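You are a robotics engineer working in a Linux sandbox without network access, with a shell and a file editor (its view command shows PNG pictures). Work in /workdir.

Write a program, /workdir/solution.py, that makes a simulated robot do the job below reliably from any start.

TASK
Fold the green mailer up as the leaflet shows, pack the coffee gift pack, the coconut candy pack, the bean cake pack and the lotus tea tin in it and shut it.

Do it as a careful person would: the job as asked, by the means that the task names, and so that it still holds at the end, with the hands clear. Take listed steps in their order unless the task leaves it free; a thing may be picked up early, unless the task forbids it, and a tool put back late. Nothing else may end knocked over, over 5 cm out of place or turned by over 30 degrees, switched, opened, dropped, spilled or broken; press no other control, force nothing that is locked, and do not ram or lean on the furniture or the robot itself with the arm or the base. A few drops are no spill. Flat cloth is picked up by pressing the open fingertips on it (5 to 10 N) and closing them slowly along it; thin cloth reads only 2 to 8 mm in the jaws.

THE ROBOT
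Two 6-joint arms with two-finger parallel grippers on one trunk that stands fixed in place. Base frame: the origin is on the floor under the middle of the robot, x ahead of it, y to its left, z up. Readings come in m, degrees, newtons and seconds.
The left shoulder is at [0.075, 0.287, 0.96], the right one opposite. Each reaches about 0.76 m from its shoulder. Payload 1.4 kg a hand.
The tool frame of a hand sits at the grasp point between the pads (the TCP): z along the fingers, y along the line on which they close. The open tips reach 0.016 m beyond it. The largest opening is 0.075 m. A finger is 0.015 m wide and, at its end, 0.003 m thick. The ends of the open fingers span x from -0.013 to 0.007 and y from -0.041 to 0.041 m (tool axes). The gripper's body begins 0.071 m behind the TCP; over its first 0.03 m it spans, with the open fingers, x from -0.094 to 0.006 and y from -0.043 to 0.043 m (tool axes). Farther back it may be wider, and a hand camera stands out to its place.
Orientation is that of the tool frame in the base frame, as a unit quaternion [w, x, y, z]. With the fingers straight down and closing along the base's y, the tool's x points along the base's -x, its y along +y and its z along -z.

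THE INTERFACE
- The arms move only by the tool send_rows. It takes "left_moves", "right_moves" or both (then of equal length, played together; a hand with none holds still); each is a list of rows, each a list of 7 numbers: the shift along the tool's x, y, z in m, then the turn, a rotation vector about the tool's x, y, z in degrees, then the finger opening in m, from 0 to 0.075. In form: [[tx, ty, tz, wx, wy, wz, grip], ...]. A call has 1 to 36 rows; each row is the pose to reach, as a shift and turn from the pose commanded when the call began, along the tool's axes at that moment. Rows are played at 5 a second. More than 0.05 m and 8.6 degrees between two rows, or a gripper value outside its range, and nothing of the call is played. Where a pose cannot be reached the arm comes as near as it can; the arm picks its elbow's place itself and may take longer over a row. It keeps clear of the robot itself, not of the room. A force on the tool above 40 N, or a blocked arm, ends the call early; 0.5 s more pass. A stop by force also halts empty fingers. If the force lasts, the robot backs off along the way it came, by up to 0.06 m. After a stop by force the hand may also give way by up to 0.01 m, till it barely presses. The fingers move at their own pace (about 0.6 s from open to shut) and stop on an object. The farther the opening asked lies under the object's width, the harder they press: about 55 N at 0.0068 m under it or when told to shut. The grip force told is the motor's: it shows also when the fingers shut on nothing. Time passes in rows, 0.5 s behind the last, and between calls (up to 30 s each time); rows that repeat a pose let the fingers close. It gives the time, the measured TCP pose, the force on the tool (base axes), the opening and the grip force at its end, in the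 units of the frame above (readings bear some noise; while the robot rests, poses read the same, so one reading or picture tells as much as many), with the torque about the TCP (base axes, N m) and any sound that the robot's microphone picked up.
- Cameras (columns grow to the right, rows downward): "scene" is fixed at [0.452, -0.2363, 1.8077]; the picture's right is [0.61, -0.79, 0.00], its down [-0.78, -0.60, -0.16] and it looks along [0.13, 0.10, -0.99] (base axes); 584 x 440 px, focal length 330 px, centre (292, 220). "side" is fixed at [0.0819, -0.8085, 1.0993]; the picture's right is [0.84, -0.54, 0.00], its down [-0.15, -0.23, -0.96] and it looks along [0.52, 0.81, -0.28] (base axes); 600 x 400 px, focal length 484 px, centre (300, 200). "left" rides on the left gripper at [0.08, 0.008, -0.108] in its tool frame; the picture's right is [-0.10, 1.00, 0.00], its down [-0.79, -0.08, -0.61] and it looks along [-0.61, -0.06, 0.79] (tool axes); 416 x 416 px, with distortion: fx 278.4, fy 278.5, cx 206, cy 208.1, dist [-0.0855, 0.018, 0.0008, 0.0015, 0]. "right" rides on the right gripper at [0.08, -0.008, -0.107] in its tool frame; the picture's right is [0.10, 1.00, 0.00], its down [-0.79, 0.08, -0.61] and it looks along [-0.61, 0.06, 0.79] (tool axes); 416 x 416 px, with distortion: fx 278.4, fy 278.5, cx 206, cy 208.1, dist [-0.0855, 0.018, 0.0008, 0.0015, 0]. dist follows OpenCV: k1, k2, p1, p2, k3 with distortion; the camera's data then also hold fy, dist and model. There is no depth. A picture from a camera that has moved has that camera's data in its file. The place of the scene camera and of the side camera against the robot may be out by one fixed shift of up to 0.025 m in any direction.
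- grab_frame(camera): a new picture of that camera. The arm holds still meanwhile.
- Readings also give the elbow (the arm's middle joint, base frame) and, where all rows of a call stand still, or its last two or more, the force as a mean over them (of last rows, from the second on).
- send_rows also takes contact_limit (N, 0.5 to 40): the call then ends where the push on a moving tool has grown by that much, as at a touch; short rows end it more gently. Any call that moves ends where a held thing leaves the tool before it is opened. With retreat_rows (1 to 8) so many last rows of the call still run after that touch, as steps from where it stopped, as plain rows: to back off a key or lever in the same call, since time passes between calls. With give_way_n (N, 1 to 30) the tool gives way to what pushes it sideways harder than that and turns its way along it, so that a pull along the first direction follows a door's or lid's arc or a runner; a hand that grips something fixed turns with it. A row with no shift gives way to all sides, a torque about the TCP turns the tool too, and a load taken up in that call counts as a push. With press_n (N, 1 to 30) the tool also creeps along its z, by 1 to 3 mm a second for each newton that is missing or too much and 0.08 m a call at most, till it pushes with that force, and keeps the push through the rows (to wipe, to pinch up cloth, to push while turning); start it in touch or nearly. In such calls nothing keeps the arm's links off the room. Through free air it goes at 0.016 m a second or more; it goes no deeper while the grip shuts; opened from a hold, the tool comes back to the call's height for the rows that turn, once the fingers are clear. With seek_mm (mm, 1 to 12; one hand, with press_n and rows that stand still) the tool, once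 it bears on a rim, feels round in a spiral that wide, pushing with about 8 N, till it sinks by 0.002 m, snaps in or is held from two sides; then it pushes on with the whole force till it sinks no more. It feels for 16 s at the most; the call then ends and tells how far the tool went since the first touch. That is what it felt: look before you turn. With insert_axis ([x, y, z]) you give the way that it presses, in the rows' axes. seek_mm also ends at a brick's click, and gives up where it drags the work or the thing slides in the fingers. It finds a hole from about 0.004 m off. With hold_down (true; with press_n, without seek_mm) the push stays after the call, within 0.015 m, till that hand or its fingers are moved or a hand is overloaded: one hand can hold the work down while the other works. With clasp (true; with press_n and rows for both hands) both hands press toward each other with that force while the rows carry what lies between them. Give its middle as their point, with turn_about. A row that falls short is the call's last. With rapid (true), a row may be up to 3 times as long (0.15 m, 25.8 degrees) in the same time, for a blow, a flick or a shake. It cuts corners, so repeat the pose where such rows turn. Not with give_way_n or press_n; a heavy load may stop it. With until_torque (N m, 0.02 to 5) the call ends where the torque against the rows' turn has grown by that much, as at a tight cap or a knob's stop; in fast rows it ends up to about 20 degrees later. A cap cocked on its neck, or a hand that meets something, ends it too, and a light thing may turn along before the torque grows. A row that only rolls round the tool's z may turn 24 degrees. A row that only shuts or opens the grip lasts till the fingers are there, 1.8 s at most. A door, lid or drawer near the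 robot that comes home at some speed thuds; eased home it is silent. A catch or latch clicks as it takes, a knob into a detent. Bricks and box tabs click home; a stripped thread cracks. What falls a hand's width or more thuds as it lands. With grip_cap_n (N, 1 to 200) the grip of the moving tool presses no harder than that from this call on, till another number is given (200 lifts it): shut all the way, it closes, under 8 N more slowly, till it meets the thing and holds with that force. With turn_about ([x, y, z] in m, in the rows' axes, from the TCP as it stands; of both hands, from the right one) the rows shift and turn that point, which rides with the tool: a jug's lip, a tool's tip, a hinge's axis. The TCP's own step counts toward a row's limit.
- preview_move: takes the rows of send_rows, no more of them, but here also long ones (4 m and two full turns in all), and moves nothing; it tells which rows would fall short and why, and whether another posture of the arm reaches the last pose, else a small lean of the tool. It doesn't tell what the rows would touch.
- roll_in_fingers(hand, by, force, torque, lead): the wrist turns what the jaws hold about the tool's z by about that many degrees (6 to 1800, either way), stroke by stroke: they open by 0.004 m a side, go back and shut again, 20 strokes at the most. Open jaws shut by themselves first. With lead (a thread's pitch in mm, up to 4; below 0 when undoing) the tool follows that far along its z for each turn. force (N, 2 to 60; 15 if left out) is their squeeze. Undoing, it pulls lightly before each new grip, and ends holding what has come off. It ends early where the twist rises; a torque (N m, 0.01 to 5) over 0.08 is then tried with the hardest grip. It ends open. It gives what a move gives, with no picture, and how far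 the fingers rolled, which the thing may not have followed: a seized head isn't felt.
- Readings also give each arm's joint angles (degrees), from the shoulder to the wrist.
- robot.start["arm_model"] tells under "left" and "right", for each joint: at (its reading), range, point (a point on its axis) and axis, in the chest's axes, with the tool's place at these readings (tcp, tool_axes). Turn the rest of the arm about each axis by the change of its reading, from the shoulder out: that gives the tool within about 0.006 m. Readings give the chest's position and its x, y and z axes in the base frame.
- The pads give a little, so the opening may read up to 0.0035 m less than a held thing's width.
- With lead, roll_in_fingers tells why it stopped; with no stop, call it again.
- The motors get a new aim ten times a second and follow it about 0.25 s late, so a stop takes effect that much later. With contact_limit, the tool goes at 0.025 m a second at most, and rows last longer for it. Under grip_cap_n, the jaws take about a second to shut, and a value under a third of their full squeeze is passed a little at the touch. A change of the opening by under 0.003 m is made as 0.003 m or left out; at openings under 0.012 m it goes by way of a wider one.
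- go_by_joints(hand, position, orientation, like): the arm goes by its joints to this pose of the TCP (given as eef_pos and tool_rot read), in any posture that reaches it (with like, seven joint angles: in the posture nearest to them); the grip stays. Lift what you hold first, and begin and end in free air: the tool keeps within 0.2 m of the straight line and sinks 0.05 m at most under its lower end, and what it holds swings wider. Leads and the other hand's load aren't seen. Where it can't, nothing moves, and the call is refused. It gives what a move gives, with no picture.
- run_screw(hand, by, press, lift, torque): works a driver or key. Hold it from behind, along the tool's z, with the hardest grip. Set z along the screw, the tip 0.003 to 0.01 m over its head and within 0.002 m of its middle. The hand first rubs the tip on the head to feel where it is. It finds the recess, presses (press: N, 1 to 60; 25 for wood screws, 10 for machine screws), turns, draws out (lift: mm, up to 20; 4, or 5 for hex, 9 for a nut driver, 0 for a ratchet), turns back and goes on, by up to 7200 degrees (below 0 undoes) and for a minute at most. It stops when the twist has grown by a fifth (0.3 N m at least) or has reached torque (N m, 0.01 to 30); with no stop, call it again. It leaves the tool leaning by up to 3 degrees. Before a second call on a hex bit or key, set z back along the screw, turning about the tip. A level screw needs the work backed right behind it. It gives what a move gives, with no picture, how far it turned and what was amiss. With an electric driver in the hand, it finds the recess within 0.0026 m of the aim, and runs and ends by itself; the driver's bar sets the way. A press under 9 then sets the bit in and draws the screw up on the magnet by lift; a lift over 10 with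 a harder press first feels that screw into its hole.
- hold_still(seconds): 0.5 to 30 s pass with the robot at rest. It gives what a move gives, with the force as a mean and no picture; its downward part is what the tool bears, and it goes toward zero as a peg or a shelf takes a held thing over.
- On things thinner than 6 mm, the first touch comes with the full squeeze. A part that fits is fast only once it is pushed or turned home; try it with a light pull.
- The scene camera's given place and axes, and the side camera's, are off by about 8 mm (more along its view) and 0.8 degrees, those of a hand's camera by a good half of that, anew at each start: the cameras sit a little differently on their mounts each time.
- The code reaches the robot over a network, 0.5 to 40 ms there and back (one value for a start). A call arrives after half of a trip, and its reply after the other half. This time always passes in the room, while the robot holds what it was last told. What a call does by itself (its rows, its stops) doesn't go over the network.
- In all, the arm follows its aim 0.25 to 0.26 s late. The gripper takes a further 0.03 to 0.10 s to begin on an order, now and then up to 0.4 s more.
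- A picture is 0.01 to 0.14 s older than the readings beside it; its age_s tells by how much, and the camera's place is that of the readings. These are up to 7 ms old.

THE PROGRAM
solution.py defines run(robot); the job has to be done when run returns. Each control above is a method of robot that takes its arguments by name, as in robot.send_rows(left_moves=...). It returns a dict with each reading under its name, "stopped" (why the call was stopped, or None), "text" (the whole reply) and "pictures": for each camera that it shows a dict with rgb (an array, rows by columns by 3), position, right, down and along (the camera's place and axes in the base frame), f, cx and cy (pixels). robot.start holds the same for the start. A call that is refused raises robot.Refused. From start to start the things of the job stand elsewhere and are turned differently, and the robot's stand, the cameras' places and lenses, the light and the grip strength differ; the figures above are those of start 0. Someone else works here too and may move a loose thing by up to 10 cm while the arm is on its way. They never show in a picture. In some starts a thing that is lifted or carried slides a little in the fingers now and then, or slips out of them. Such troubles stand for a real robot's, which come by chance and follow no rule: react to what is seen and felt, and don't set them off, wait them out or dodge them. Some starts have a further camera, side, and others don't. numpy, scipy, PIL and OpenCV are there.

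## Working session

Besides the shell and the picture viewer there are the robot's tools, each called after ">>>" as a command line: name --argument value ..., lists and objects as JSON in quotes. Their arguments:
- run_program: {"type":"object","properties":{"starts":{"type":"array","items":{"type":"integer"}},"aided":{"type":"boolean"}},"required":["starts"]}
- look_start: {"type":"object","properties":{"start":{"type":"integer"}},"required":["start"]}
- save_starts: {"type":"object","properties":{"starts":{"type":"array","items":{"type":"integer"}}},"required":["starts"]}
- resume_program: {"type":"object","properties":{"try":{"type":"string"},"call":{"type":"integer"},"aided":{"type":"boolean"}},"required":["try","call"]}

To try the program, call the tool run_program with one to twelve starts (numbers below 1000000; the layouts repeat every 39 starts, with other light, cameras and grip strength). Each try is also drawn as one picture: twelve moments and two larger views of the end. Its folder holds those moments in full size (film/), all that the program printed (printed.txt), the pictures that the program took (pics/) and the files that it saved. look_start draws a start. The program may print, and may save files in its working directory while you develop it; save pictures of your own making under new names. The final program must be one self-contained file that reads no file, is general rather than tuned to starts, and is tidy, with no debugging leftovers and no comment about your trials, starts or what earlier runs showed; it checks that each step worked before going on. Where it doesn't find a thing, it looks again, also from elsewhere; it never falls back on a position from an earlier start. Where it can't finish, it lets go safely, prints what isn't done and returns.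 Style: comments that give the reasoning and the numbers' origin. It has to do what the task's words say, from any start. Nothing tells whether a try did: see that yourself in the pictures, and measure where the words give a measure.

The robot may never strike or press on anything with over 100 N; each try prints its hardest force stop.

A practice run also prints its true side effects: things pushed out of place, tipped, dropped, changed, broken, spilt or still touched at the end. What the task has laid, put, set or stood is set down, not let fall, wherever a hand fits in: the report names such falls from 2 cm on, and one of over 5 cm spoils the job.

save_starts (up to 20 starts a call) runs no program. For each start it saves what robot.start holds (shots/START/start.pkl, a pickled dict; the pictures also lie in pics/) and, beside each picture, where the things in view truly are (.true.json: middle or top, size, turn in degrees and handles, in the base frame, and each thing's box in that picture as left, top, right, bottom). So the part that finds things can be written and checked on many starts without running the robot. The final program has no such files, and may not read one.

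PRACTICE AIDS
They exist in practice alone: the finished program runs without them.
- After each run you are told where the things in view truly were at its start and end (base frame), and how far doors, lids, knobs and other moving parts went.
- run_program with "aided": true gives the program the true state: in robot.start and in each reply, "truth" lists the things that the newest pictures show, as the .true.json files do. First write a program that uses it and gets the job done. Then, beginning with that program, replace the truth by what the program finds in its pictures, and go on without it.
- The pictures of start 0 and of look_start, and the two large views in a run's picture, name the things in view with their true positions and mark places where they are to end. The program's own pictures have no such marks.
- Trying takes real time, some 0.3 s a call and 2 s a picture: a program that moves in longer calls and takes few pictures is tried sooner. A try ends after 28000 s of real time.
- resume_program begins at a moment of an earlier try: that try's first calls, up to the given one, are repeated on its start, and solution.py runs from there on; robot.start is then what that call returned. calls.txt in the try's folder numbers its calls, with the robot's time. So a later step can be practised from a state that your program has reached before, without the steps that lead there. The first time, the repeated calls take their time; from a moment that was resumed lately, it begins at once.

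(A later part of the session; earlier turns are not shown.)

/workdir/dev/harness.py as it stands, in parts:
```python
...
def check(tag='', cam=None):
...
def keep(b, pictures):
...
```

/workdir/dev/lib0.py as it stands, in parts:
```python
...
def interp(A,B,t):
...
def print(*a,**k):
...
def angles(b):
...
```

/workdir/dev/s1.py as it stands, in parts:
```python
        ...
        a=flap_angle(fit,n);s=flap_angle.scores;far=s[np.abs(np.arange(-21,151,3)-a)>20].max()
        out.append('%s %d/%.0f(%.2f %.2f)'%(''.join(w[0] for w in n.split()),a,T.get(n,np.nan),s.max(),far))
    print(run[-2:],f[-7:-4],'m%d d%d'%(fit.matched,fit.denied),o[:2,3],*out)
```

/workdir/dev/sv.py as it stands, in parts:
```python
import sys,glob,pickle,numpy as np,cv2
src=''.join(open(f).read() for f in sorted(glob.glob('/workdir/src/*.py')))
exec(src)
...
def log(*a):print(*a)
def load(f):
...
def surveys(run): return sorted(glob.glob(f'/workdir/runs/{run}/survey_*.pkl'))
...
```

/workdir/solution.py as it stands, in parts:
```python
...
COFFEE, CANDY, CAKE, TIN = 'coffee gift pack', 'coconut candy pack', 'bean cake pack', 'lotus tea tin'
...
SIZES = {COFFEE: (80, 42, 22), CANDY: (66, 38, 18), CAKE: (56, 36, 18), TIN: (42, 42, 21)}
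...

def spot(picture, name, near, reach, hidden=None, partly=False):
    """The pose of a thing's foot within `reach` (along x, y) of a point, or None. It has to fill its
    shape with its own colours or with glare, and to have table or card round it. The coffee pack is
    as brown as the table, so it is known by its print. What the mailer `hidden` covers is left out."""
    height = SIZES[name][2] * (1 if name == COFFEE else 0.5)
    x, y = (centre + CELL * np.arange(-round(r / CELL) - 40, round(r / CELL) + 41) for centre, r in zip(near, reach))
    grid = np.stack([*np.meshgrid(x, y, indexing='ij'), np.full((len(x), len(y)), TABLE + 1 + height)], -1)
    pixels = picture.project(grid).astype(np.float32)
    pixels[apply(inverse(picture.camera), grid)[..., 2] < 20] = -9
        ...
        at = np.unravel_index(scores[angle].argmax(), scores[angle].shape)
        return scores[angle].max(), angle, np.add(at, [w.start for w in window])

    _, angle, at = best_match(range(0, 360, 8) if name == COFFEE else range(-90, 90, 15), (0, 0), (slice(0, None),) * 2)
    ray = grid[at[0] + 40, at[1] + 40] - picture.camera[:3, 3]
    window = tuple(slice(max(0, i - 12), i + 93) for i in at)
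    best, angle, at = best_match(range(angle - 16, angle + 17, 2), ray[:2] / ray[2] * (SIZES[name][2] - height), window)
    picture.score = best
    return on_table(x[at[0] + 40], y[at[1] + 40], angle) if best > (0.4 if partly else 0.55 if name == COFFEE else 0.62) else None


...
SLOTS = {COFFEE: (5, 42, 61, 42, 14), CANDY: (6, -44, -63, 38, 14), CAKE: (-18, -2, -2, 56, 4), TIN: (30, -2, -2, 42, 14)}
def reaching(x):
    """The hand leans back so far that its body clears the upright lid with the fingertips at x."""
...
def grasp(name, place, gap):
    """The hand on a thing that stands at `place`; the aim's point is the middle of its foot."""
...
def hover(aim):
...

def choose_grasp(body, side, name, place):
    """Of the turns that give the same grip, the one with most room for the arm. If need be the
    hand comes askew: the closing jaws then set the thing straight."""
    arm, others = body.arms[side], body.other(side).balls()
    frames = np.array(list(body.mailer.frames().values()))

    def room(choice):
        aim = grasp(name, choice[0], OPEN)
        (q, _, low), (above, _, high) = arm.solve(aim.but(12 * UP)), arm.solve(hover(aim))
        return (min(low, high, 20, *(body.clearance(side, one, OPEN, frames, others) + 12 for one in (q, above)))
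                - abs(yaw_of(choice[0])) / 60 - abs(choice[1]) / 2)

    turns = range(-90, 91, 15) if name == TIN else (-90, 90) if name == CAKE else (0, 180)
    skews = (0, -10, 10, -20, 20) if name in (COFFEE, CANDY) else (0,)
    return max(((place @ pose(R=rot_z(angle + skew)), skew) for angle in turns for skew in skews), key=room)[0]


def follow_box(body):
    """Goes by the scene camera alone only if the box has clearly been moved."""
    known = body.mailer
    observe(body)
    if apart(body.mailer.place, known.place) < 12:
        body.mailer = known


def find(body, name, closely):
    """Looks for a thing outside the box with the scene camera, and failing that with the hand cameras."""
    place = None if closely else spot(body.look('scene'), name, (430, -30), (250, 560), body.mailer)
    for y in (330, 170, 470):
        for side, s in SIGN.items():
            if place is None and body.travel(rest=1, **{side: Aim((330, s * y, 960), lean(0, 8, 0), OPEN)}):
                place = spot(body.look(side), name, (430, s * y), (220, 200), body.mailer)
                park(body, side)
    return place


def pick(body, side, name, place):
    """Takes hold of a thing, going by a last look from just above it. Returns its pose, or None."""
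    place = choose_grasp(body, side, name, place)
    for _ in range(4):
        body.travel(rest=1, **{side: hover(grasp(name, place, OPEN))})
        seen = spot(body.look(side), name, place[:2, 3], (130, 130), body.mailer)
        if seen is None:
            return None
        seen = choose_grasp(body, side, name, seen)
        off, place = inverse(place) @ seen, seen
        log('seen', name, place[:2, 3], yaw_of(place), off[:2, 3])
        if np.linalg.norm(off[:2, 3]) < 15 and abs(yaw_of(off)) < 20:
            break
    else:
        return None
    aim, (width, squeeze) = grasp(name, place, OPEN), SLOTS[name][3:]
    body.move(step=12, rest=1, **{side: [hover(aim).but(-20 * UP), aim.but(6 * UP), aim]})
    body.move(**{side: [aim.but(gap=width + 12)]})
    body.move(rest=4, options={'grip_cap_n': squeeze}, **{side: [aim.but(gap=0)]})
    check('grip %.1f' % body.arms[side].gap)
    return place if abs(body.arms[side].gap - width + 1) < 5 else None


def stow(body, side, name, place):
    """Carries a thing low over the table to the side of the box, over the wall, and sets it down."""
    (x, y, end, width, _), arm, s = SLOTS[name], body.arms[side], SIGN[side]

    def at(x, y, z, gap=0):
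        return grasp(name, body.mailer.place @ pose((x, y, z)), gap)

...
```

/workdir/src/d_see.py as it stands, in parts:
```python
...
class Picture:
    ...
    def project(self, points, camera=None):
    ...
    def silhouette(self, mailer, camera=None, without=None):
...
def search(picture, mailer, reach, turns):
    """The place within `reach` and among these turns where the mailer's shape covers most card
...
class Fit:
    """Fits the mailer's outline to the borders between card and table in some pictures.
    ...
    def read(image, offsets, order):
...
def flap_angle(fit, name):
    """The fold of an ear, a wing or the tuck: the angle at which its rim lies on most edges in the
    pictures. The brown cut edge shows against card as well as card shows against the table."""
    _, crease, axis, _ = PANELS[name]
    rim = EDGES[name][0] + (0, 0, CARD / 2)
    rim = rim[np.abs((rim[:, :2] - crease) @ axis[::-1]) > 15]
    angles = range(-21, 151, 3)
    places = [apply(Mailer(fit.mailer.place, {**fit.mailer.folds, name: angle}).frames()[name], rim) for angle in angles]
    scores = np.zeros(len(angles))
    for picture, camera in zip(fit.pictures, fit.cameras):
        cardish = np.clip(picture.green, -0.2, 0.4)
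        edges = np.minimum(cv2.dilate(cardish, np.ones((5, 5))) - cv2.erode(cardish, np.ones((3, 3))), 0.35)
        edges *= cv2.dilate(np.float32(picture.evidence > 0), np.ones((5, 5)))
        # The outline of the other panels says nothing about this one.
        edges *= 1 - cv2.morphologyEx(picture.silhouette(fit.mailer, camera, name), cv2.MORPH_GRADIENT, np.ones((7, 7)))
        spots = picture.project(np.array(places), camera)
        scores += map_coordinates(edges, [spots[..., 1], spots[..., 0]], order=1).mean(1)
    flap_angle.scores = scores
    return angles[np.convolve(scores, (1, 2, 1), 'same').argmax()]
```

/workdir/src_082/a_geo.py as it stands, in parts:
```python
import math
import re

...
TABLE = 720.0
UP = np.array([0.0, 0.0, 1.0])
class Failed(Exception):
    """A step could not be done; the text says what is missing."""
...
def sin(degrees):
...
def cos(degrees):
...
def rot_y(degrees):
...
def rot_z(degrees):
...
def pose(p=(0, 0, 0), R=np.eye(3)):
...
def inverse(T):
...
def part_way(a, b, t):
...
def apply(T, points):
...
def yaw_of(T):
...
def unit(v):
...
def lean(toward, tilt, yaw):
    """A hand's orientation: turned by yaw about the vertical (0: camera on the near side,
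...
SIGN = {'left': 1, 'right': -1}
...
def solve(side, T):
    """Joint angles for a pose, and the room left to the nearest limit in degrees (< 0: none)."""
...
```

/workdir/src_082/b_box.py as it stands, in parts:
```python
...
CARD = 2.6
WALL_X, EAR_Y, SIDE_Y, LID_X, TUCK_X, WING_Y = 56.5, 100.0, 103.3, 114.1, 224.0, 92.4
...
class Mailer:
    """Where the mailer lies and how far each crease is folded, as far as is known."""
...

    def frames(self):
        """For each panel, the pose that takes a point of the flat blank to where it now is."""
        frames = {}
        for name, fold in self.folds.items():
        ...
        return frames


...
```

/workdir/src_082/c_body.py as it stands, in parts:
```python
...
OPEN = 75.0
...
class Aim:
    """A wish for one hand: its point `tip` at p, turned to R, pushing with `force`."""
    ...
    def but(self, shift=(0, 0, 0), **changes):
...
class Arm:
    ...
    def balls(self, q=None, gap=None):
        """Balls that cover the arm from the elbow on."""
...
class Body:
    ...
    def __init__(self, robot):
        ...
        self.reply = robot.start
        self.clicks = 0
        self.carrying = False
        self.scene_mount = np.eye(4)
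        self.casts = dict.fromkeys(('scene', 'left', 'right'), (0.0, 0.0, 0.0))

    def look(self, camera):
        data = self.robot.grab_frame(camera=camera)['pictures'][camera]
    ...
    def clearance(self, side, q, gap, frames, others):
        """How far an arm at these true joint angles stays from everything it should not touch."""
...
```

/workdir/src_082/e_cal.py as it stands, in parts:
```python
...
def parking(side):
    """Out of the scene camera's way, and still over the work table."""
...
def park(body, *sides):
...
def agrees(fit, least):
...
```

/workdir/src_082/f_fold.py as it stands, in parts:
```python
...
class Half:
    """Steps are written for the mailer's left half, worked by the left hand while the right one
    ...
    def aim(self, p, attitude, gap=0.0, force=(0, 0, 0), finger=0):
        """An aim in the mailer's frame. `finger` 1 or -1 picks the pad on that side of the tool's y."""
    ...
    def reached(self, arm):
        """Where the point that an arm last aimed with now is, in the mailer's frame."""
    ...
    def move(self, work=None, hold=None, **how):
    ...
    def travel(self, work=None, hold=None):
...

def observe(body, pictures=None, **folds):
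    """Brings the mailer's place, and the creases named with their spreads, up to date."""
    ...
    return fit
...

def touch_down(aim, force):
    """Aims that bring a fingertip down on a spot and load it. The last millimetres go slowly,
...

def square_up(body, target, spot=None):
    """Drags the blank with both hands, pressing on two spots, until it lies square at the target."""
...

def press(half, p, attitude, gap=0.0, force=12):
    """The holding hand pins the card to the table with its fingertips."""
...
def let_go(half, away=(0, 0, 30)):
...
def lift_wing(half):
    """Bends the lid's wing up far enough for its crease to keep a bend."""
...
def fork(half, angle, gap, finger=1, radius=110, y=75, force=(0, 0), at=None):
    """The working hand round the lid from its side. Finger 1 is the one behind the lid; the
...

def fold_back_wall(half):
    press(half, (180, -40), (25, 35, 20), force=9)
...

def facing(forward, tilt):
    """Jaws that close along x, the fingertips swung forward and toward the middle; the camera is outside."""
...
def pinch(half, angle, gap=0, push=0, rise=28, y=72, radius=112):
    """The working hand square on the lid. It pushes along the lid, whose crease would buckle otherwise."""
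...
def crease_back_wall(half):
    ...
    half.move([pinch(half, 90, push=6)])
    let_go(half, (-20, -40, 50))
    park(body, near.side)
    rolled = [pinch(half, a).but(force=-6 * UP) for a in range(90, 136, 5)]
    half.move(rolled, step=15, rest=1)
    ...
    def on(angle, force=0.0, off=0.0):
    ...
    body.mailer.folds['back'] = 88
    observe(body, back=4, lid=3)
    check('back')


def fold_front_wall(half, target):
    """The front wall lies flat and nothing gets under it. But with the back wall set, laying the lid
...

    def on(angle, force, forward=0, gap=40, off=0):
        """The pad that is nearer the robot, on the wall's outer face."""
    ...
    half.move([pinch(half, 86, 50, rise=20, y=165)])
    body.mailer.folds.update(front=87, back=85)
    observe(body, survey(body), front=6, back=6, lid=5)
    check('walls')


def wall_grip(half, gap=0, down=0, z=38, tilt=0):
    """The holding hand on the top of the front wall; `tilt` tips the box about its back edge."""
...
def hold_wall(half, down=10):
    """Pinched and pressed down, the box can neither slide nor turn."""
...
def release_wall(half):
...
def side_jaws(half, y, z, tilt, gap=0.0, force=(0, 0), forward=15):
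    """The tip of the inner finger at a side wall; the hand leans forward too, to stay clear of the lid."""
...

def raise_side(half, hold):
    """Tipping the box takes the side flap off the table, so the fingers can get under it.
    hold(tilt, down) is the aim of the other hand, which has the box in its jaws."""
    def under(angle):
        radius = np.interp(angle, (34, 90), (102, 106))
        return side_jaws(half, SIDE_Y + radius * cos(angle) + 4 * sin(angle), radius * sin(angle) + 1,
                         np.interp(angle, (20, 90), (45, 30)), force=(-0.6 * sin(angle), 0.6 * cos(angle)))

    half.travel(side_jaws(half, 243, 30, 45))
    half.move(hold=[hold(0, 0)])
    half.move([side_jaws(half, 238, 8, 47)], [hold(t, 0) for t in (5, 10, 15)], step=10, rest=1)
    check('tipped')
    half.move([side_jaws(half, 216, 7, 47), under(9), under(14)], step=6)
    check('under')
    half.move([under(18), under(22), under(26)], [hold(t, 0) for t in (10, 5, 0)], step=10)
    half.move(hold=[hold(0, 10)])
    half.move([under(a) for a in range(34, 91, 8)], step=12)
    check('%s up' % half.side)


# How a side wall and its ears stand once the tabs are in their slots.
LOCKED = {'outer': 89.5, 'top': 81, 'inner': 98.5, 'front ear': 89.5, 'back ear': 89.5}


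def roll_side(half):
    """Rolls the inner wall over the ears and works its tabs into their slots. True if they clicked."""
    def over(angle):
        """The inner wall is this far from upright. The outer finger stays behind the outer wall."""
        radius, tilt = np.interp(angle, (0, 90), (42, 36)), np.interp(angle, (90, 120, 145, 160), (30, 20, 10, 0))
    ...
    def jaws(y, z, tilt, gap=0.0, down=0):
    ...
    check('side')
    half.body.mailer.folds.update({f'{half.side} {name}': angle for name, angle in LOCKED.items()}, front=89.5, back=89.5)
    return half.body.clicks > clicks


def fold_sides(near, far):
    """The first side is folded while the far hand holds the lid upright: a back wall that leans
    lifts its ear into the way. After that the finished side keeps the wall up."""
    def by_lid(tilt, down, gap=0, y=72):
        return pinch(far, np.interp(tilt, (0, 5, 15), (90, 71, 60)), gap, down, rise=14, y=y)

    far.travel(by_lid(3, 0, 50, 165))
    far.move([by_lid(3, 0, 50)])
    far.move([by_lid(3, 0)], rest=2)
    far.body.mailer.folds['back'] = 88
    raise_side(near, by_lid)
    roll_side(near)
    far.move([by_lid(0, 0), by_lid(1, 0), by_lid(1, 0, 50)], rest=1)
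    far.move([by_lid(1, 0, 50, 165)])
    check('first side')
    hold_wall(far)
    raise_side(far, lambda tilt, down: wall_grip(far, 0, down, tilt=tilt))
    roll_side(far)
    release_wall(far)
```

```bash
cd /workdir && python3 - <<'E'
def sub(f,a,b):
    s=open(f).read();assert s.count(a)==1,(f,s.count(a),a[:60]);open(f,'w').write(s.replace(a,b))
def cut(f,a,b,new):
    s=open(f).read();i=s.index(a);j=s.index(b,i) if b else len(s);open(f,'w').write(s[:i]+new+s[j:])
D,F='src/d_see.py','src/f_fold.py'
sub(D,'''    """The fold of an ear, a wing or the tuck: the angle at which its rim lies on most edges in the
    pictures. The brown cut edge shows against card as well as card shows against the table."""''',
'''    """The fold of an ear, a wing or the tuck: the angle at which its rim lies on most edges in the
    pictures. Its brown cut edge shows against card too. Also how clear that is (0.35 a picture at best)."""''')
sub(D,'''    flap_angle.scores = scores
    return angles[np.convolve(scores, (1, 2, 1), 'same').argmax()]''','''    return angles[np.convolve(scores, (1, 2, 1), 'same').argmax()], scores.max()''')
cut(F,'def observe(body','def touch_down','''def observe(body, **spreads):
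    """Brings the mailer's place, and the creases named with their spreads, up to date by the scene camera."""
    picture = body.look('scene')
    fit = Fit([picture], body.mailer, place=(6, 2), folds=spreads)
    if not agrees(fit, 60):
        fit = Fit([picture], search(picture, body.mailer, 130, range(-40, 41, 3)), place=(6, 2), folds=spreads)
    body.mailer = fit.mailer


def confirm(body, complaint, before, after):
    """Takes on the creases `after` if their shape covers more card and less table than that of `before`."""
    picture = body.look('scene')
    old, new = (body.mailer.but(folds) for folds in (before, after))
    gain = (picture.evidence * picture.silhouette(new)).sum() - (picture.evidence * picture.silhouette(old)).sum()
    log('confirm', complaint, gain)
    if gain <= 0:
        raise Failed(complaint)
    body.mailer = new


def survey(body):
    """Pictures of the box from the scene camera and from both hands, held before its front corners.
    From above alone, upright walls do not show well."""
    for side in SIGN:
        park(body, side)
    pictures = [body.look('scene')]
    for side, s in SIGN.items():
        arm, aims = body.arms[side], []
        for toward, distance in ((-55, 420), (-70, 420), (-45, 380), (-80, 380)):
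            R = lean(s * toward, 30, s * toward)
            back = R @ (distance * unit((-0.4, 0, 1)) + (80, 0, -124))
            aims.append(Aim(apply(body.mailer.place, (10, 0, 70)) - back, R, OPEN))
        with contextlib.suppress(Failed):       # a view that is out of reach is done without
            if body.travel(rest=1, **{side: max(aims, key=lambda aim: min(8, arm.solve(aim)[2]))}):
                pictures.append(body.look(side))
    keep(body, pictures)
    return pictures


def recognise(body, guesses=(), **spreads):
    """Fits the mailer to a survey, starting from what is expected and from these other guesses at its creases."""
    def merit(fit):
        return fit.matched - 4 * fit.denied

    pictures = survey(body)
    fits = [Fit(pictures, body.mailer, place=(6, 2), folds=spreads)]
    for reach, turns in ((45, range(-9, 10, 3)), (150, range(-45, 46, 3))):
        fits += [Fit(pictures, search(pictures[0], body.mailer.but(guess), reach, turns), place=(6, 2), folds=spreads)
                 for guess in ({}, *guesses)]
        if merit(max(fits, key=merit)) > 0:
            break
    best = max(fits, key=merit)
    log('fits', *['%s:%d/%d' % (','.join('%.0f' % f.mailer.folds[k] for k in spreads), f.matched, f.denied) for f in fits[:9]])
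    body.mailer = best.mailer
    return best


def withdraw(body):
    """Takes the force off the hands, sets down what they carry, lets go and parks them."""
    for side, arm in body.arms.items():
        with contextlib.suppress(Failed):       # at the end of its reach a hand can still go by its joints
            here = arm.here()
            if np.linalg.norm(here.p - parking(side).p) > 60:
                body.move(**{side: [here]})
                if arm.gap_command == 0 and arm.gap > 30:
                    body.move(step=10, options={'contact_limit': 8}, **{side: [here.but((TABLE + 10 - here.p[2]) * UP)]})
                loose = arm.here().but(gap=min(OPEN, arm.gap + 16))
                body.move(options={'grip_cap_n': 200}, rest=3, **{side: [loose]})
                body.move(**{side: [loose.but(15 * UP - 45 * loose.R[:, 2])]})
    for side in SIGN:
        park(body, side)


''')
cut(F,'def square_up','def press(','''def drag(body, target):
    """Presses on two spots of the blank and drags them by up to 80 mm toward their places at the target."""
    start = body.mailer.place
    for x, tilt in itertools.product((np.clip(420 - start[0, 3], 0, 150), -40, -85), (32, 45)):
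        spots = {side: np.array([x, 75 * s, CARD + 1]) for side, s in SIGN.items()}
        share = min(1, 80 / max(np.linalg.norm(apply(target, p) - apply(start, p)) for p in spots.values()))
        goal, ways = part_way(start, target, share), {}
        for side, p in spots.items():
            # Card grips the table about as well as the fingertips grip card: it follows by 70 %.
            way = apply(goal, p) - apply(start, p)
            way = way / 0.7 + 4 * unit(way)
            first = Aim(apply(start, p) - 0.15 * way, lean(-90 * SIGN[side], tilt, 0), 0)
            last, pull = first.but(way), 2.5 * (unit(way) - UP)
            ways[side] = [first.but(25 * UP), *touch_down(first, 2.5), first.but(force=pull), last.but(force=pull),
                          last.but(force=-2.5 * UP), last, last.but(25 * UP)]
        if all(body.arms[side].solve(aim)[2] > 1 for side, way in ways.items() for aim in way):
            break
    for side, way in ways.items():
        body.travel(**{side: way[0]})
    if (body.move(**{side: way[1:-5] for side, way in ways.items()})
            and body.move(step=12, **{side: way[-5:-2] for side, way in ways.items()})):
        body.mailer.place = goal
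    body.move(**{side: way[-2:] for side, way in ways.items()})


def square_up(body, target):
    for _ in range(8):
        off = inverse(target) @ body.mailer.place
        if abs(yaw_of(off)) < 2.5 and np.abs(off[:2, 3]).max() < 9:
            return
        drag(body, target)
        observe(body)
        check('slid')
    raise Failed('the blank does not slide square')


''')
cut(F,'def fold_back_wall','def facing','''def scoop_lid(half):
    """Gets a finger under the flat lid, by way of its wing, while the other hand pins the floor."""
    press(half, (180, -40), (25, 35, 20), force=9)
    lift_wing(half)
    let_go(half)
    check('wing')
    press(half, (-10, -30), (30, 38, 60), force=10)
    half.travel(fork(half, 0, OPEN, at=(178, 160, 30)))
    half.move([fork(half, 0, OPEN, at=(178, y, z)) for y, z in ((155, 9), (150, 5.5), (145, 3.5))], step=12)
    half.move([fork(half, 0, OPEN, at=p) for p in ((178, 110, 3.5), (172, 75, 5))], step=6)
    check('under')


def raise_lid(half):
    """Brings the lid and the back wall upright from wherever they stand; the hand stays round the lid."""
    folds = half.body.mailer.folds
    first = 0 if folds['back'] < 15 else min(85, round(folds['back']))
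    if first == 0:
        scoop_lid(half)
    else:
        if folds['front'] < 35:
            press(half, (-10, -30), (30, 38, 60), force=10)
        half.travel(fork(half, first, 60, 0, y=165))
        half.move([fork(half, first, 60, 0)])
    half.move([fork(half, a, np.interp(a, (20, 80), (OPEN, 20))) for a in (*range(first + 5, 90, 5), 90)], step=15)
    check('raised')
    confirm(half.body, 'the lid was not caught', {'back': 0}, {'back': 88, 'lid': 0})


''')
sub(F,'''    let_go(half, (-20, -40, 50))
    park(body, near.side)
    rolled''','''    if half.holder.aim.force.any():
        let_go(half, (-20, -40, 50))
    park(body, near.side)
    rolled''')
sub(F,'''    observe(body, back=4, lid=3)
    check('back')
''','''    observe(body, back=4, lid=3)
    check('back')
    if body.mailer.folds['back'] < 74:
        raise Failed('the back wall does not stay up')
''')
cut(F,'def fold_front_wall','    def on(angle, force, forward=0','''def front_grip(near, tilt, angle, gap=0, radius=44, down=0):
    """Jaws on the front wall, which stands at this angle to the table while the floor is tilted."""
    p = (WALL_X, 20, CARD / 2) + rot_y(tilt) @ (-2 * WALL_X, 0, 0) + rot_y(angle) @ (-radius, 0, 0)
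    return near.aim(p, facing(90 - angle, 22), gap, -down * UP)


def lift_front_wall(half, target):
    """The front wall lies flat and nothing gets under it. But with the back wall set, laying the lid
    back tips the floor up, and the near hand can pinch the front wall in the air. It then sets the
    box down at the target with that wall upright."""
    body, near = half.body, Half(half.body, half.holder.side)
    folds, tilt = body.mailer.folds, 0
    bent = folds['front'] if folds['front'] > 15 else 0
    half.move([pinch(half, 75, 25, rise=20)], step=10)
    if bent < 45:
        half.move([fork(half, a, 25, -1) for a in range(65, 24, -5)], step=10, rest=1)
        confirm(body, 'the floor does not tip up', {'back': 25}, {'floor': 56, 'back': 72, 'lid': 0})
        observe(body, floor=8, back=8, lid=2)
        tilt = body.mailer.folds['floor']
        check('tipped %.0f' % tilt)
    slope = tilt + bent
    seized = [front_grip(near, tilt, slope, gap, radius).but(R=front_grip(near, tilt, max(64, slope)).R)
              for gap, radius in ((OPEN, 95), (OPEN, 44), (0, 44))]
    near.travel(seized[0])
    near.move(seized[1:2], rest=1)
    near.move(seized[2:], rest=3)
    check('gripped')
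    if tilt:
        body.mailer.place = target
        lowering = ((0.8 * tilt, 66, 35), (0.6 * tilt, 68, 45), (0.45 * tilt, 72, 55), (0.27 * tilt, 76, 65), (8, 80, 72))
        near.move([front_grip(near, t, a) for t, a, _ in lowering], [fork(half, lid, 25, 0) for _, _, lid in lowering], step=12)
    near.move([front_grip(near, tilt and 3, 82), front_grip(near, 0, 85), front_grip(near, 0, 90, down=5)],
              [pinch(half, 75, 25, rise=20)], step=4, rest=1)
    body.mailer.folds.update(floor=0, back=78)
    body.mailer.place = body.mailer.place @ pose((near.reached(near.worker)[0] + WALL_X, 0, 0))
    check('landed')
    confirm(body, 'the front wall was not caught', {'front': 0}, {'front': 90})


def crease_front_wall(half):
    """The near hand, which has the wall in its jaws, presses it over; the far one holds the box by the lid."""
    near = Half(half.body, half.holder.side)
    radius = near.reached(near.worker)[2] - CARD / 2
    half.move([pinch(half, 75, rise=20)], rest=2)
    half.move([pinch(half, 75, push=7, rise=20)])
    near.move([front_grip(near, 0, a, 0, radius, 4) for a in (96, 102, 107)], step=6, rest=1)
    check('rolled')

''')
sub(F,'''    body.mailer.folds.update(front=87, back=85)
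    observe(body, survey(body), front=6, back=6, lid=5)
    check('walls')
''','''    half.body.mailer.folds.update(front=87, back=85)
''')
sub('src/b_box.py','''    def frames(self):''','''    def but(self, folds):
        return Mailer(self.place, {**self.folds, **folds})

    def frames(self):''')
sub(D,"Mailer(fit.mailer.place, {**fit.mailer.folds, name: angle}).frames()","fit.mailer.but({name: angle}).frames()")
sub('src/a_geo.py','import math\n','import contextlib\nimport itertools\nimport math\n')
E
sed -i 's/a=flap_angle(fit,n);s=flap_angle.scores;far=.*/a,s=flap_angle(fit,n)/; s/(%.2f %.2f)/(%.2f)/; s/s.max(),far))/s))/' dev/s1.py
```

```text
(no output)
```

```bash
cd /workdir && cat > dev/ed.py <<'E'
def sub(f,a,b):
    s=open(f).read();assert s.count(a)==1,(f,s.count(a),a[:60]);open(f,'w').write(s.replace(a,b))
def cut(f,a,b,new):
    s=open(f).read();i=s.index(a);j=s.index(b,i) if b else len(s);open(f,'w').write(s[:i]+new+s[j:])
A,B,C,D,E,F,G,H,I=['/workdir/src/'+n+'.py' for n in 'a_geo b_box c_body d_see e_cal f_fold g_goods h_lid i_run'.split()]
E
python3 - <<'X'
exec(open('/workdir/dev/ed.py').read())
cut(F,'def raise_side','# How a side wall','''def raise_side(half, hold):
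    """Tipping the box takes the flat side flap off the table, so the fingers can get under it.
    hold(tilt, down) is the aim of the other hand, which has the box in its jaws."""
    def under(angle, radius=None):
        radius = radius or np.interp(angle, (34, 90), (102, 106))
        return side_jaws(half, SIDE_Y + radius * cos(angle) + 4 * sin(angle), radius * sin(angle) + 1,
                         np.interp(angle, (20, 90), (45, 30)), force=(-0.6 * sin(angle), 0.6 * cos(angle)))

    outer = half.side + ' outer'
    if half.body.mailer.folds[outer] > 20:      # it has been up before and stands off the table
        half.travel(side_jaws(half, 235, 40, 60))
        half.move([side_jaws(half, 200, 14, 62), under(18, 50).but(R=side_jaws(half, 0, 0, 62).R)], [hold(0, 10)], step=10)
        half.move([under(a, 50) for a in range(45, 91, 9)] + [under(90, 66)], step=8)
        return
    half.travel(side_jaws(half, 243, 30, 45))
    half.move(hold=[hold(0, 0)])
    half.move([side_jaws(half, 238, 8, 47)], [hold(t, 0) for t in (5, 10, 15)], step=10, rest=1)
    check('tipped')
    half.move([side_jaws(half, 216, 7, 47), under(9), under(14)], step=6)
    check('under')
    half.move([under(18), under(22), under(26)], [hold(t, 0) for t in (10, 5, 0)], step=10)
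    half.move(hold=[hold(0, 10)])
    half.move([under(a) for a in range(34, 91, 8)], step=12)
    check('%s up' % half.side)
    confirm(half.body, f'the {half.side} side flap was not caught', {outer: 0}, {outer: 90})


''')
sub(F,"Rolls the inner wall over the ears and works its tabs into their slots. True if they clicked.","Rolls the inner wall over the ears and works its tabs into their slots, till they click.")
cut(F,"    half.body.mailer.folds.update({f'{half.side} {name}': angle for name, angle in LOCKED",None,'''    half.body.mailer.folds.update({f'{half.side} {name}': angle for name, angle in LOCKED.items()}, front=89.5, back=89.5)
    if half.body.clicks == clicks:
        raise Failed(f'the tabs of the {half.side} side do not click')
    half.body.locked.add(half.side)


def fold_side(half):
    """The first side is folded while the other hand holds the lid upright: a back wall that leans
    lifts its ear into the way. After that the finished side keeps the wall up."""
    other = Half(half.body, half.holder.side)

    def by_lid(tilt, down, gap=0, y=72):
        return pinch(other, np.interp(tilt, (0, 5, 15), (90, 71, 60)), gap, down, rise=14, y=y)

    if half.body.locked:
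        hold_wall(half)
        raise_side(half, lambda tilt, down: wall_grip(half, 0, down, tilt=tilt))
        roll_side(half)
        release_wall(half)
        return
    other.travel(by_lid(3, 0, 50, 165))
    other.move([by_lid(3, 0, 50)])
    other.move([by_lid(3, 0)], rest=2)
    half.body.mailer.folds['back'] = 88
    raise_side(half, by_lid)
    roll_side(half)
    other.move([by_lid(0, 0), by_lid(1, 0), by_lid(1, 0, 50)], rest=1)
    other.move([by_lid(1, 0, 50, 165)])
    check('first side')
''')
sub(C,"        self.clicks = 0\n","        self.clicks = 0\n        self.locked = set()     # the sides whose tabs have clicked\n")
X
cat > dev/s2.py <<'E'
exec(open('/workdir/dev/sv.py').read())
for run in sys.argv[1:]:
  for f in surveys(run)[2:5]:
    S,P=load(f);m=Mailer(S['place'],S['folds']);out=[]
    for n in SLOTS:
        o=n[:4]
        for p in P:
            p.score=0;r=spot(p,n,m.place[:2,3],(45,85),partly=True)
            o+=' %.2f'%p.score+('' if r is None else '(%.0f,%.0f)'%tuple((inverse(m.place)@r)[:2,3]))
        out.append(o)
    print(run[-2:],f[-7:-4],' | '.join(out))
E
python3 dev/s2.py 082_start{18,33,2,7,23}
```

```text
18 278 coff 0.26 0.06 0.09 | coco 0.03 0.16 0.00 | bean -0.00 0.00 0.00 | lotu 0.00 -0.00 0.00
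18 389 coff 0.75(0,54) 0.82(2,50) 0.55(-16,20) | coco 0.88(-2,-64) 0.48(6,-12) 0.48(-2,-40) | bean 0.62(-24,-2) 0.56(-20,-4) 0.52(-22,12) | lotu 0.62(18,-6) 0.63(22,-12) 0.62(22,-2)
18 445 coff 0.46(-4,64) 0.78(10,52) 0.47(34,46) | coco 0.60(8,-62) 0.41(38,-28) 0.42(8,-50) | bean 0.65(-14,-0) 0.54(-12,-2) 0.54(-12,12) | lotu 0.00 0.70(32,-12) 0.55(30,-2)
33 296 coff 0.32 0.15 0.17 | coco -0.00 0.00 -0.00 | bean 0.00 0.00 0.00 | lotu 0.00 0.00 -0.00
33 417 coff 0.77(6,60) 0.83(8,58) 0.54(26,64) | coco 0.86(-2,-56) 0.46(8,-76) 0.42(0,-46) | bean 0.65(-26,4) 0.46(-22,2) 0.55(-22,16) | lotu 0.67(22,2) 0.56(24,-4) 0.62(24,6)
33 473 coff 0.47(-2,64) 0.82(10,54) 0.46(10,58) | coco 0.68(0,-60) 0.43(9,-80) 0.41(2,-48) | bean 0.69(-24,-2) 0.46(-22,-4) 0.55(-18,10) | lotu 0.20 0.60(28,-8) 0.60(28,2)
t2 235 coff 0.16 0.16 0.11 | coco -0.00 0.00 0.00 | bean 0.00 -0.00 0.00 | lotu 0.00 0.00 0.00
t2 385 coff 0.62(10,56) 0.80(8,54) 0.45(40,52) | coco 0.79(6,-60) 0.50(4,-70) 0.43(2,-50) | bean 0.49(-16,2) 0.46(-18,-0) 0.46(-18,-26) | lotu 0.74(28,-2) 0.69(28,-8) 0.60(28,2)
t2 393 coff 0.60(10,56) 0.80(8,54) 0.46(40,52) | coco 0.78(6,-60) 0.50(6,-70) 0.44(2,-50) | bean 0.50(-16,2) 0.46(-18,-0) 0.49(-20,12) | lotu 0.73(28,-2) 0.69(28,-8) 0.60(28,2)
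t7 289 coff 0.23 0.11 0.19 | coco 0.01 0.00 0.00 | bean 0.00 -0.00 0.00 | lotu 0.00 0.00 -0.00
t7 403 coff 0.79(2,56) 0.80(4,50) 0.49(-24,20) | coco 0.86(0,-64) 0.33 0.39 | bean 0.75(-28,-2) 0.52(-26,-6) 0.54(-26,10) | lotu 0.58(20,-4) 0.56(24,-14) 0.58(24,-2)
t7 459 coff 0.47(-8,58) 0.78(12,52) 0.46(-32,74) | coco 0.53(10,-66) 0.35 0.36 | bean 0.75(-16,-2) 0.51(-16,-6) 0.53(-16,10) | lotu 0.00 0.63(32,-12) 0.43(32,-0)
23 221 coff 0.14 0.22 0.11 | coco -0.00 0.00 -0.00 | bean 0.00 0.00 0.00 | lotu 0.00 0.00 0.00
23 332 coff 0.82(6,60) 0.79(4,58) 0.59(6,64) | coco 0.91(-2,-58) 0.33 0.43(0,-32) | bean 0.72(-22,4) 0.51(-20,6) 0.56(-18,20) | lotu 0.67(20,0) 0.62(20,-6) 0.57(24,6)
23 388 coff 0.58(10,56) 0.79(8,54) 0.50(12,58) | coco 0.78(4,-62) 0.42(26,-38) 0.43(6,-54) | bean 0.72(-18,-2) 0.47(-14,2) 0.54(-12,14) | lotu 0.39 0.59(26,-10) 0.54(28,0)
```

```bash
cd /workdir && python3 - <<'X'
exec(open('/workdir/dev/ed.py').read())
cut(G,'def choose_grasp','def follow_box','''def choose_grasp(body, side, name, place, gap=OPEN):
    """Of the turns that give the same grip, the one with most room for the arm. If need be the
    hand comes askew: the closing jaws then set the thing straight."""
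    arm, others = body.arms[side], body.other(side).balls()
    frames = np.array(list(body.mailer.frames().values()))

    def room(choice):
        aim = grasp(name, choice[0], gap)
        (q, _, low), (above, _, high) = arm.solve(aim.but(12 * UP)), arm.solve(hover(aim))
        return (min(low, high, 20, *(body.clearance(side, one, gap, frames, others) + 12 for one in (q, above)))
                - abs(yaw_of(choice[0])) / 60 - abs(choice[1]) / 2)

    turns = range(-90, 91, 15) if name == TIN else (-90, 90) if name == CAKE else (0, 180)
    skews = (0, -10, 10, -20, 20) if name in (COFFEE, CANDY) else (0,)
    return max(((place @ pose(R=rot_z(angle + skew)), skew) for angle in turns for skew in skews), key=room)[0]


''')
cut(G,'def find(body',None,'''def find(body, name, closely):
    """Looks for a thing outside the box with the scene camera, and failing that with the hand cameras."""
    place = None if closely else spot(body.look('scene'), name, (430, -30), (250, 560), body.mailer)
    for y in (330, 170, 470):
        for side, s in SIGN.items():
            if place is None and body.travel(rest=1, **{side: Aim((330, s * y, 960), lean(0, 8, 0), OPEN)}):
                place = spot(body.look(side), name, (430, s * y), (220, 200), body.mailer)
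                park(body, side)
    if place is None:
        raise Failed(f'the {name} is not to be seen')
    log('found', name, place[:2, 3], yaw_of(place))
    return place


def approach(body, side, name, place):
    """Brings the hand over a thing and looks, till it is where the hand expects it. Returns its pose."""
    place = choose_grasp(body, side, name, place)
    for _ in range(5):
        body.travel(rest=1, **{side: hover(grasp(name, place, OPEN))})
        seen = spot(body.look(side), name, place[:2, 3], (130, 130), body.mailer)
        if seen is None:
            break
        seen = choose_grasp(body, side, name, seen)
        off, place = inverse(place) @ seen, seen
        log('seen', name, place[:2, 3], yaw_of(place), off[:2, 3])
        if np.linalg.norm(off[:2, 3]) < 15 and abs(yaw_of(off)) < 20:
            return place
    raise Failed(f'the {name} is not where it was seen')


def pick(body, side, name, place, gap):
    aim, (width, squeeze) = grasp(name, place, gap), SLOTS[name][3:]
    body.move(step=12, rest=1, **{side: [hover(aim).but(-20 * UP), aim.but(6 * UP), aim]})
    body.move(**{side: [aim.but(gap=width + 12)]})
    body.move(rest=4, options={'grip_cap_n': squeeze}, **{side: [aim.but(gap=0)]})
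    check('grip %.1f' % body.arms[side].gap)
    if abs(body.arms[side].gap - width + 1) > 5:
        raise Failed(f'the jaws missed the {name}')
    body.taken.add(name)
    body.stowed.pop(name, None)


def carry(body, side, name, aims, **how):
    body.carrying = True
    try:
        moved = body.move(**{side: aims}, **how)
    finally:
        body.carrying = False
    if not moved or body.arms[side].gap < SLOTS[name][3] - 7:
        raise Failed(f'the {name} slipped or met something on its way')


def in_box(body, name, x, y, z, gap=0):
    return grasp(name, body.mailer.place @ pose((x, y, z)), gap)


def fetch(body, side, name, place):
    """Carries a thing low over the table, so that it has not far to fall, and then over the side wall."""
    x, s = SLOTS[name][0] - 20, SIGN[side]
    # The lid's flat wings stand out to y = 140, and the hand is 43 wide either way.
    start = apply(inverse(body.mailer.place), place[:3, 3])
    lane = s * max(s * start[1], 215)
    lifted = grasp(name, place, 0).but(32 * UP)
    way = [in_box(body, name, *p) for p in ((start[0], lane, 32), (x, lane, 32), (x, s * 180, 36), (x, s * 160, 78))]
    carry(body, side, name, [lifted, lifted.but(p=way[0].p)] + way[1:])
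    follow_box(body)
    carry(body, side, name, [in_box(body, name, x + 8, SLOTS[name][1], 78)], step=14)


def stow(body, side, name):
    """Sets a thing down in the box and pushes it to its place."""
    (x, y, end, width, _), arm = SLOTS[name], body.arms[side]

    def finger(y, z):
        return Aim(apply(body.mailer.place, (x, y, z)), body.mailer.place[:3, :3] @ reaching(x), 0)

    carry(body, side, name, [in_box(body, name, x - 3, y, 68), in_box(body, name, x, y, 35)], step=14)
    carry(body, side, name, [in_box(body, name, x, y, z) for z in (10, CARD - 0.5)], step=6, rest=1)
    check('set down')
    body.move(rest=2, options={'grip_cap_n': 200}, **{side: [in_box(body, name, x, y, CARD, width + 7)]})
    body.move(step=10, **{side: [in_box(body, name, x - 2, y, 34, width + 7)]})
    if end != y:
        way = np.sign(end)
        behind, last = y - way * (width / 2 + 13), end - way * (width / 2 + 3)
        body.move(**{side: [finger(behind, 42)]}, rest=2)
        body.move(step=7, rest=1, **{side: [finger(behind, 11), finger(last, 11)]})
        check('pushed')
        body.move(step=12, **{side: [finger(last - way * 8, 13), finger(last - way * 8, 40)]})
    body.move(**{side: [arm.aim.but((-20, 0, 70))]})
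    body.stowed[name] = pose((x, end, 0), rot_z(90 * (name == CAKE)))


def in_order(body, name):
    """A thing has to lie in its slot while others are still to come. With all of them in, or once
    it was put right to no avail, it is enough that it leaves room for the wings and the tuck."""
    if name not in body.stowed:
        return False
    place, (x, _, y, _, _), (length, width, _) = body.stowed[name], SLOTS[name], SIZES[name]
    if body.handled.count(name) > 2:
        return True
    if len(body.stowed) == len(SLOTS):
        front, side = np.abs((place[:2, :2] if name != TIN else np.eye(2))) @ (length / 2, width / 2)
        return place[0, 3] - front > -51 and abs(place[1, 3]) + side < 93
    askew = 0 if name == TIN else abs(sin(yaw_of(place) - 90 * (name == CAKE)))
    return abs(place[0, 3] - x) < 14 and abs(place[1, 3] - y) < 13 and askew < sin(20)


def pack(body):
    """Packs the next thing, or takes up again one that lies badly in the box."""
    name = next(name for name in SLOTS if not in_order(body, name))
    park(body)
    follow_box(body)
    inside = name in body.stowed
    place = body.mailer.place @ body.stowed[name] if inside else find(body, name, body.setbacks % 3 == 2)
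    side = 'left' if place[1, 3] > body.mailer.place[1, 3] else 'right'
    if inside:
        body.handled.append(name)
        gap = SLOTS[name][3] + 14
        place = choose_grasp(body, side, name, place @ pose(CARD * UP), gap)
        body.travel(**{side: hover(grasp(name, place, gap)).but(30 * UP)})
        pick(body, side, name, place, gap)
        carry(body, side, name, [grasp(name, place, 0).but((-3, 0, 65))], step=12)
    else:
        place = approach(body, side, name, place)
        pick(body, side, name, place, OPEN)
        fetch(body, side, name, place)
        body.handled.append(name)
    stow(body, side, name)


def all_packed(body):
    """Looks straight down into the box with a hand's camera and notes where the things lie in it."""
    side = min(SIGN, key=lambda side: np.linalg.norm(body.arms[side].aim.p - body.mailer.place[:3, 3]))
    park(body, body.other(side).side)
    half = Half(body, side)
    views = [half.aim((-30, y, 190), facing(6, tilt)) for y, tilt in ((-25, -5), (-10, 5), (10, 12))]
    half.travel(next((view for view in views if half.worker.solve(view)[2] > 2), views[-1]))
    picture = body.look(side)
    fit = Fit([picture], body.mailer, place=(6, 2))
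    log('inside fit', fit.matched, fit.denied, (inverse(body.mailer.place) @ fit.mailer.place)[:2, 3])
    keep(body, [picture])
    if agrees(fit, 100):
        body.mailer = fit.mailer
    for name in set(body.handled) | body.taken:
        place = spot(picture, name, body.mailer.place[:2, 3], (45, 85))
        log('  inside', name, '%.2f' % picture.score, None if place is None else ((inverse(body.mailer.place) @ place)[:2, 3], yaw_of(place)))
        if place is not None:
            body.stowed[name] = inverse(body.mailer.place) @ place
        elif name in body.stowed:
            # Shade or glare may keep a thing from being known; it still hides the card where it was put.
            top = [(x, y, 22) for x in range(-14, 15, 4) for y in range(-14, 15, 4)]
            columns, rows = picture.project(apply(body.mailer.place @ body.stowed[name], top)).T
            if map_coordinates(picture.green, [rows, columns], order=1).mean() > 0.25:
                del body.stowed[name]
    check('packed')
    return all(in_order(body, name) for name in SLOTS)
''')
sub(G,"def spot(picture, name, near, reach, hidden=None, partly=False):","def spot(picture, name, near, reach, hidden=None):")
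sub(G,"(0.4 if partly else 0.55 if name == COFFEE else 0.62)","(0.55 if name == COFFEE else 0.62)")
sub(C,"        self.carrying = False\n        self.scene","""        self.carrying = False
        self.taken, self.handled = set(), []    # things that were picked up; one entry each time one is put in
        self.stowed = {}        # where things lie in the box, in its frame
        self.setbacks = 0       # tries of the present step that went wrong
        self.scene""")
X
```

```text
(no output)
```

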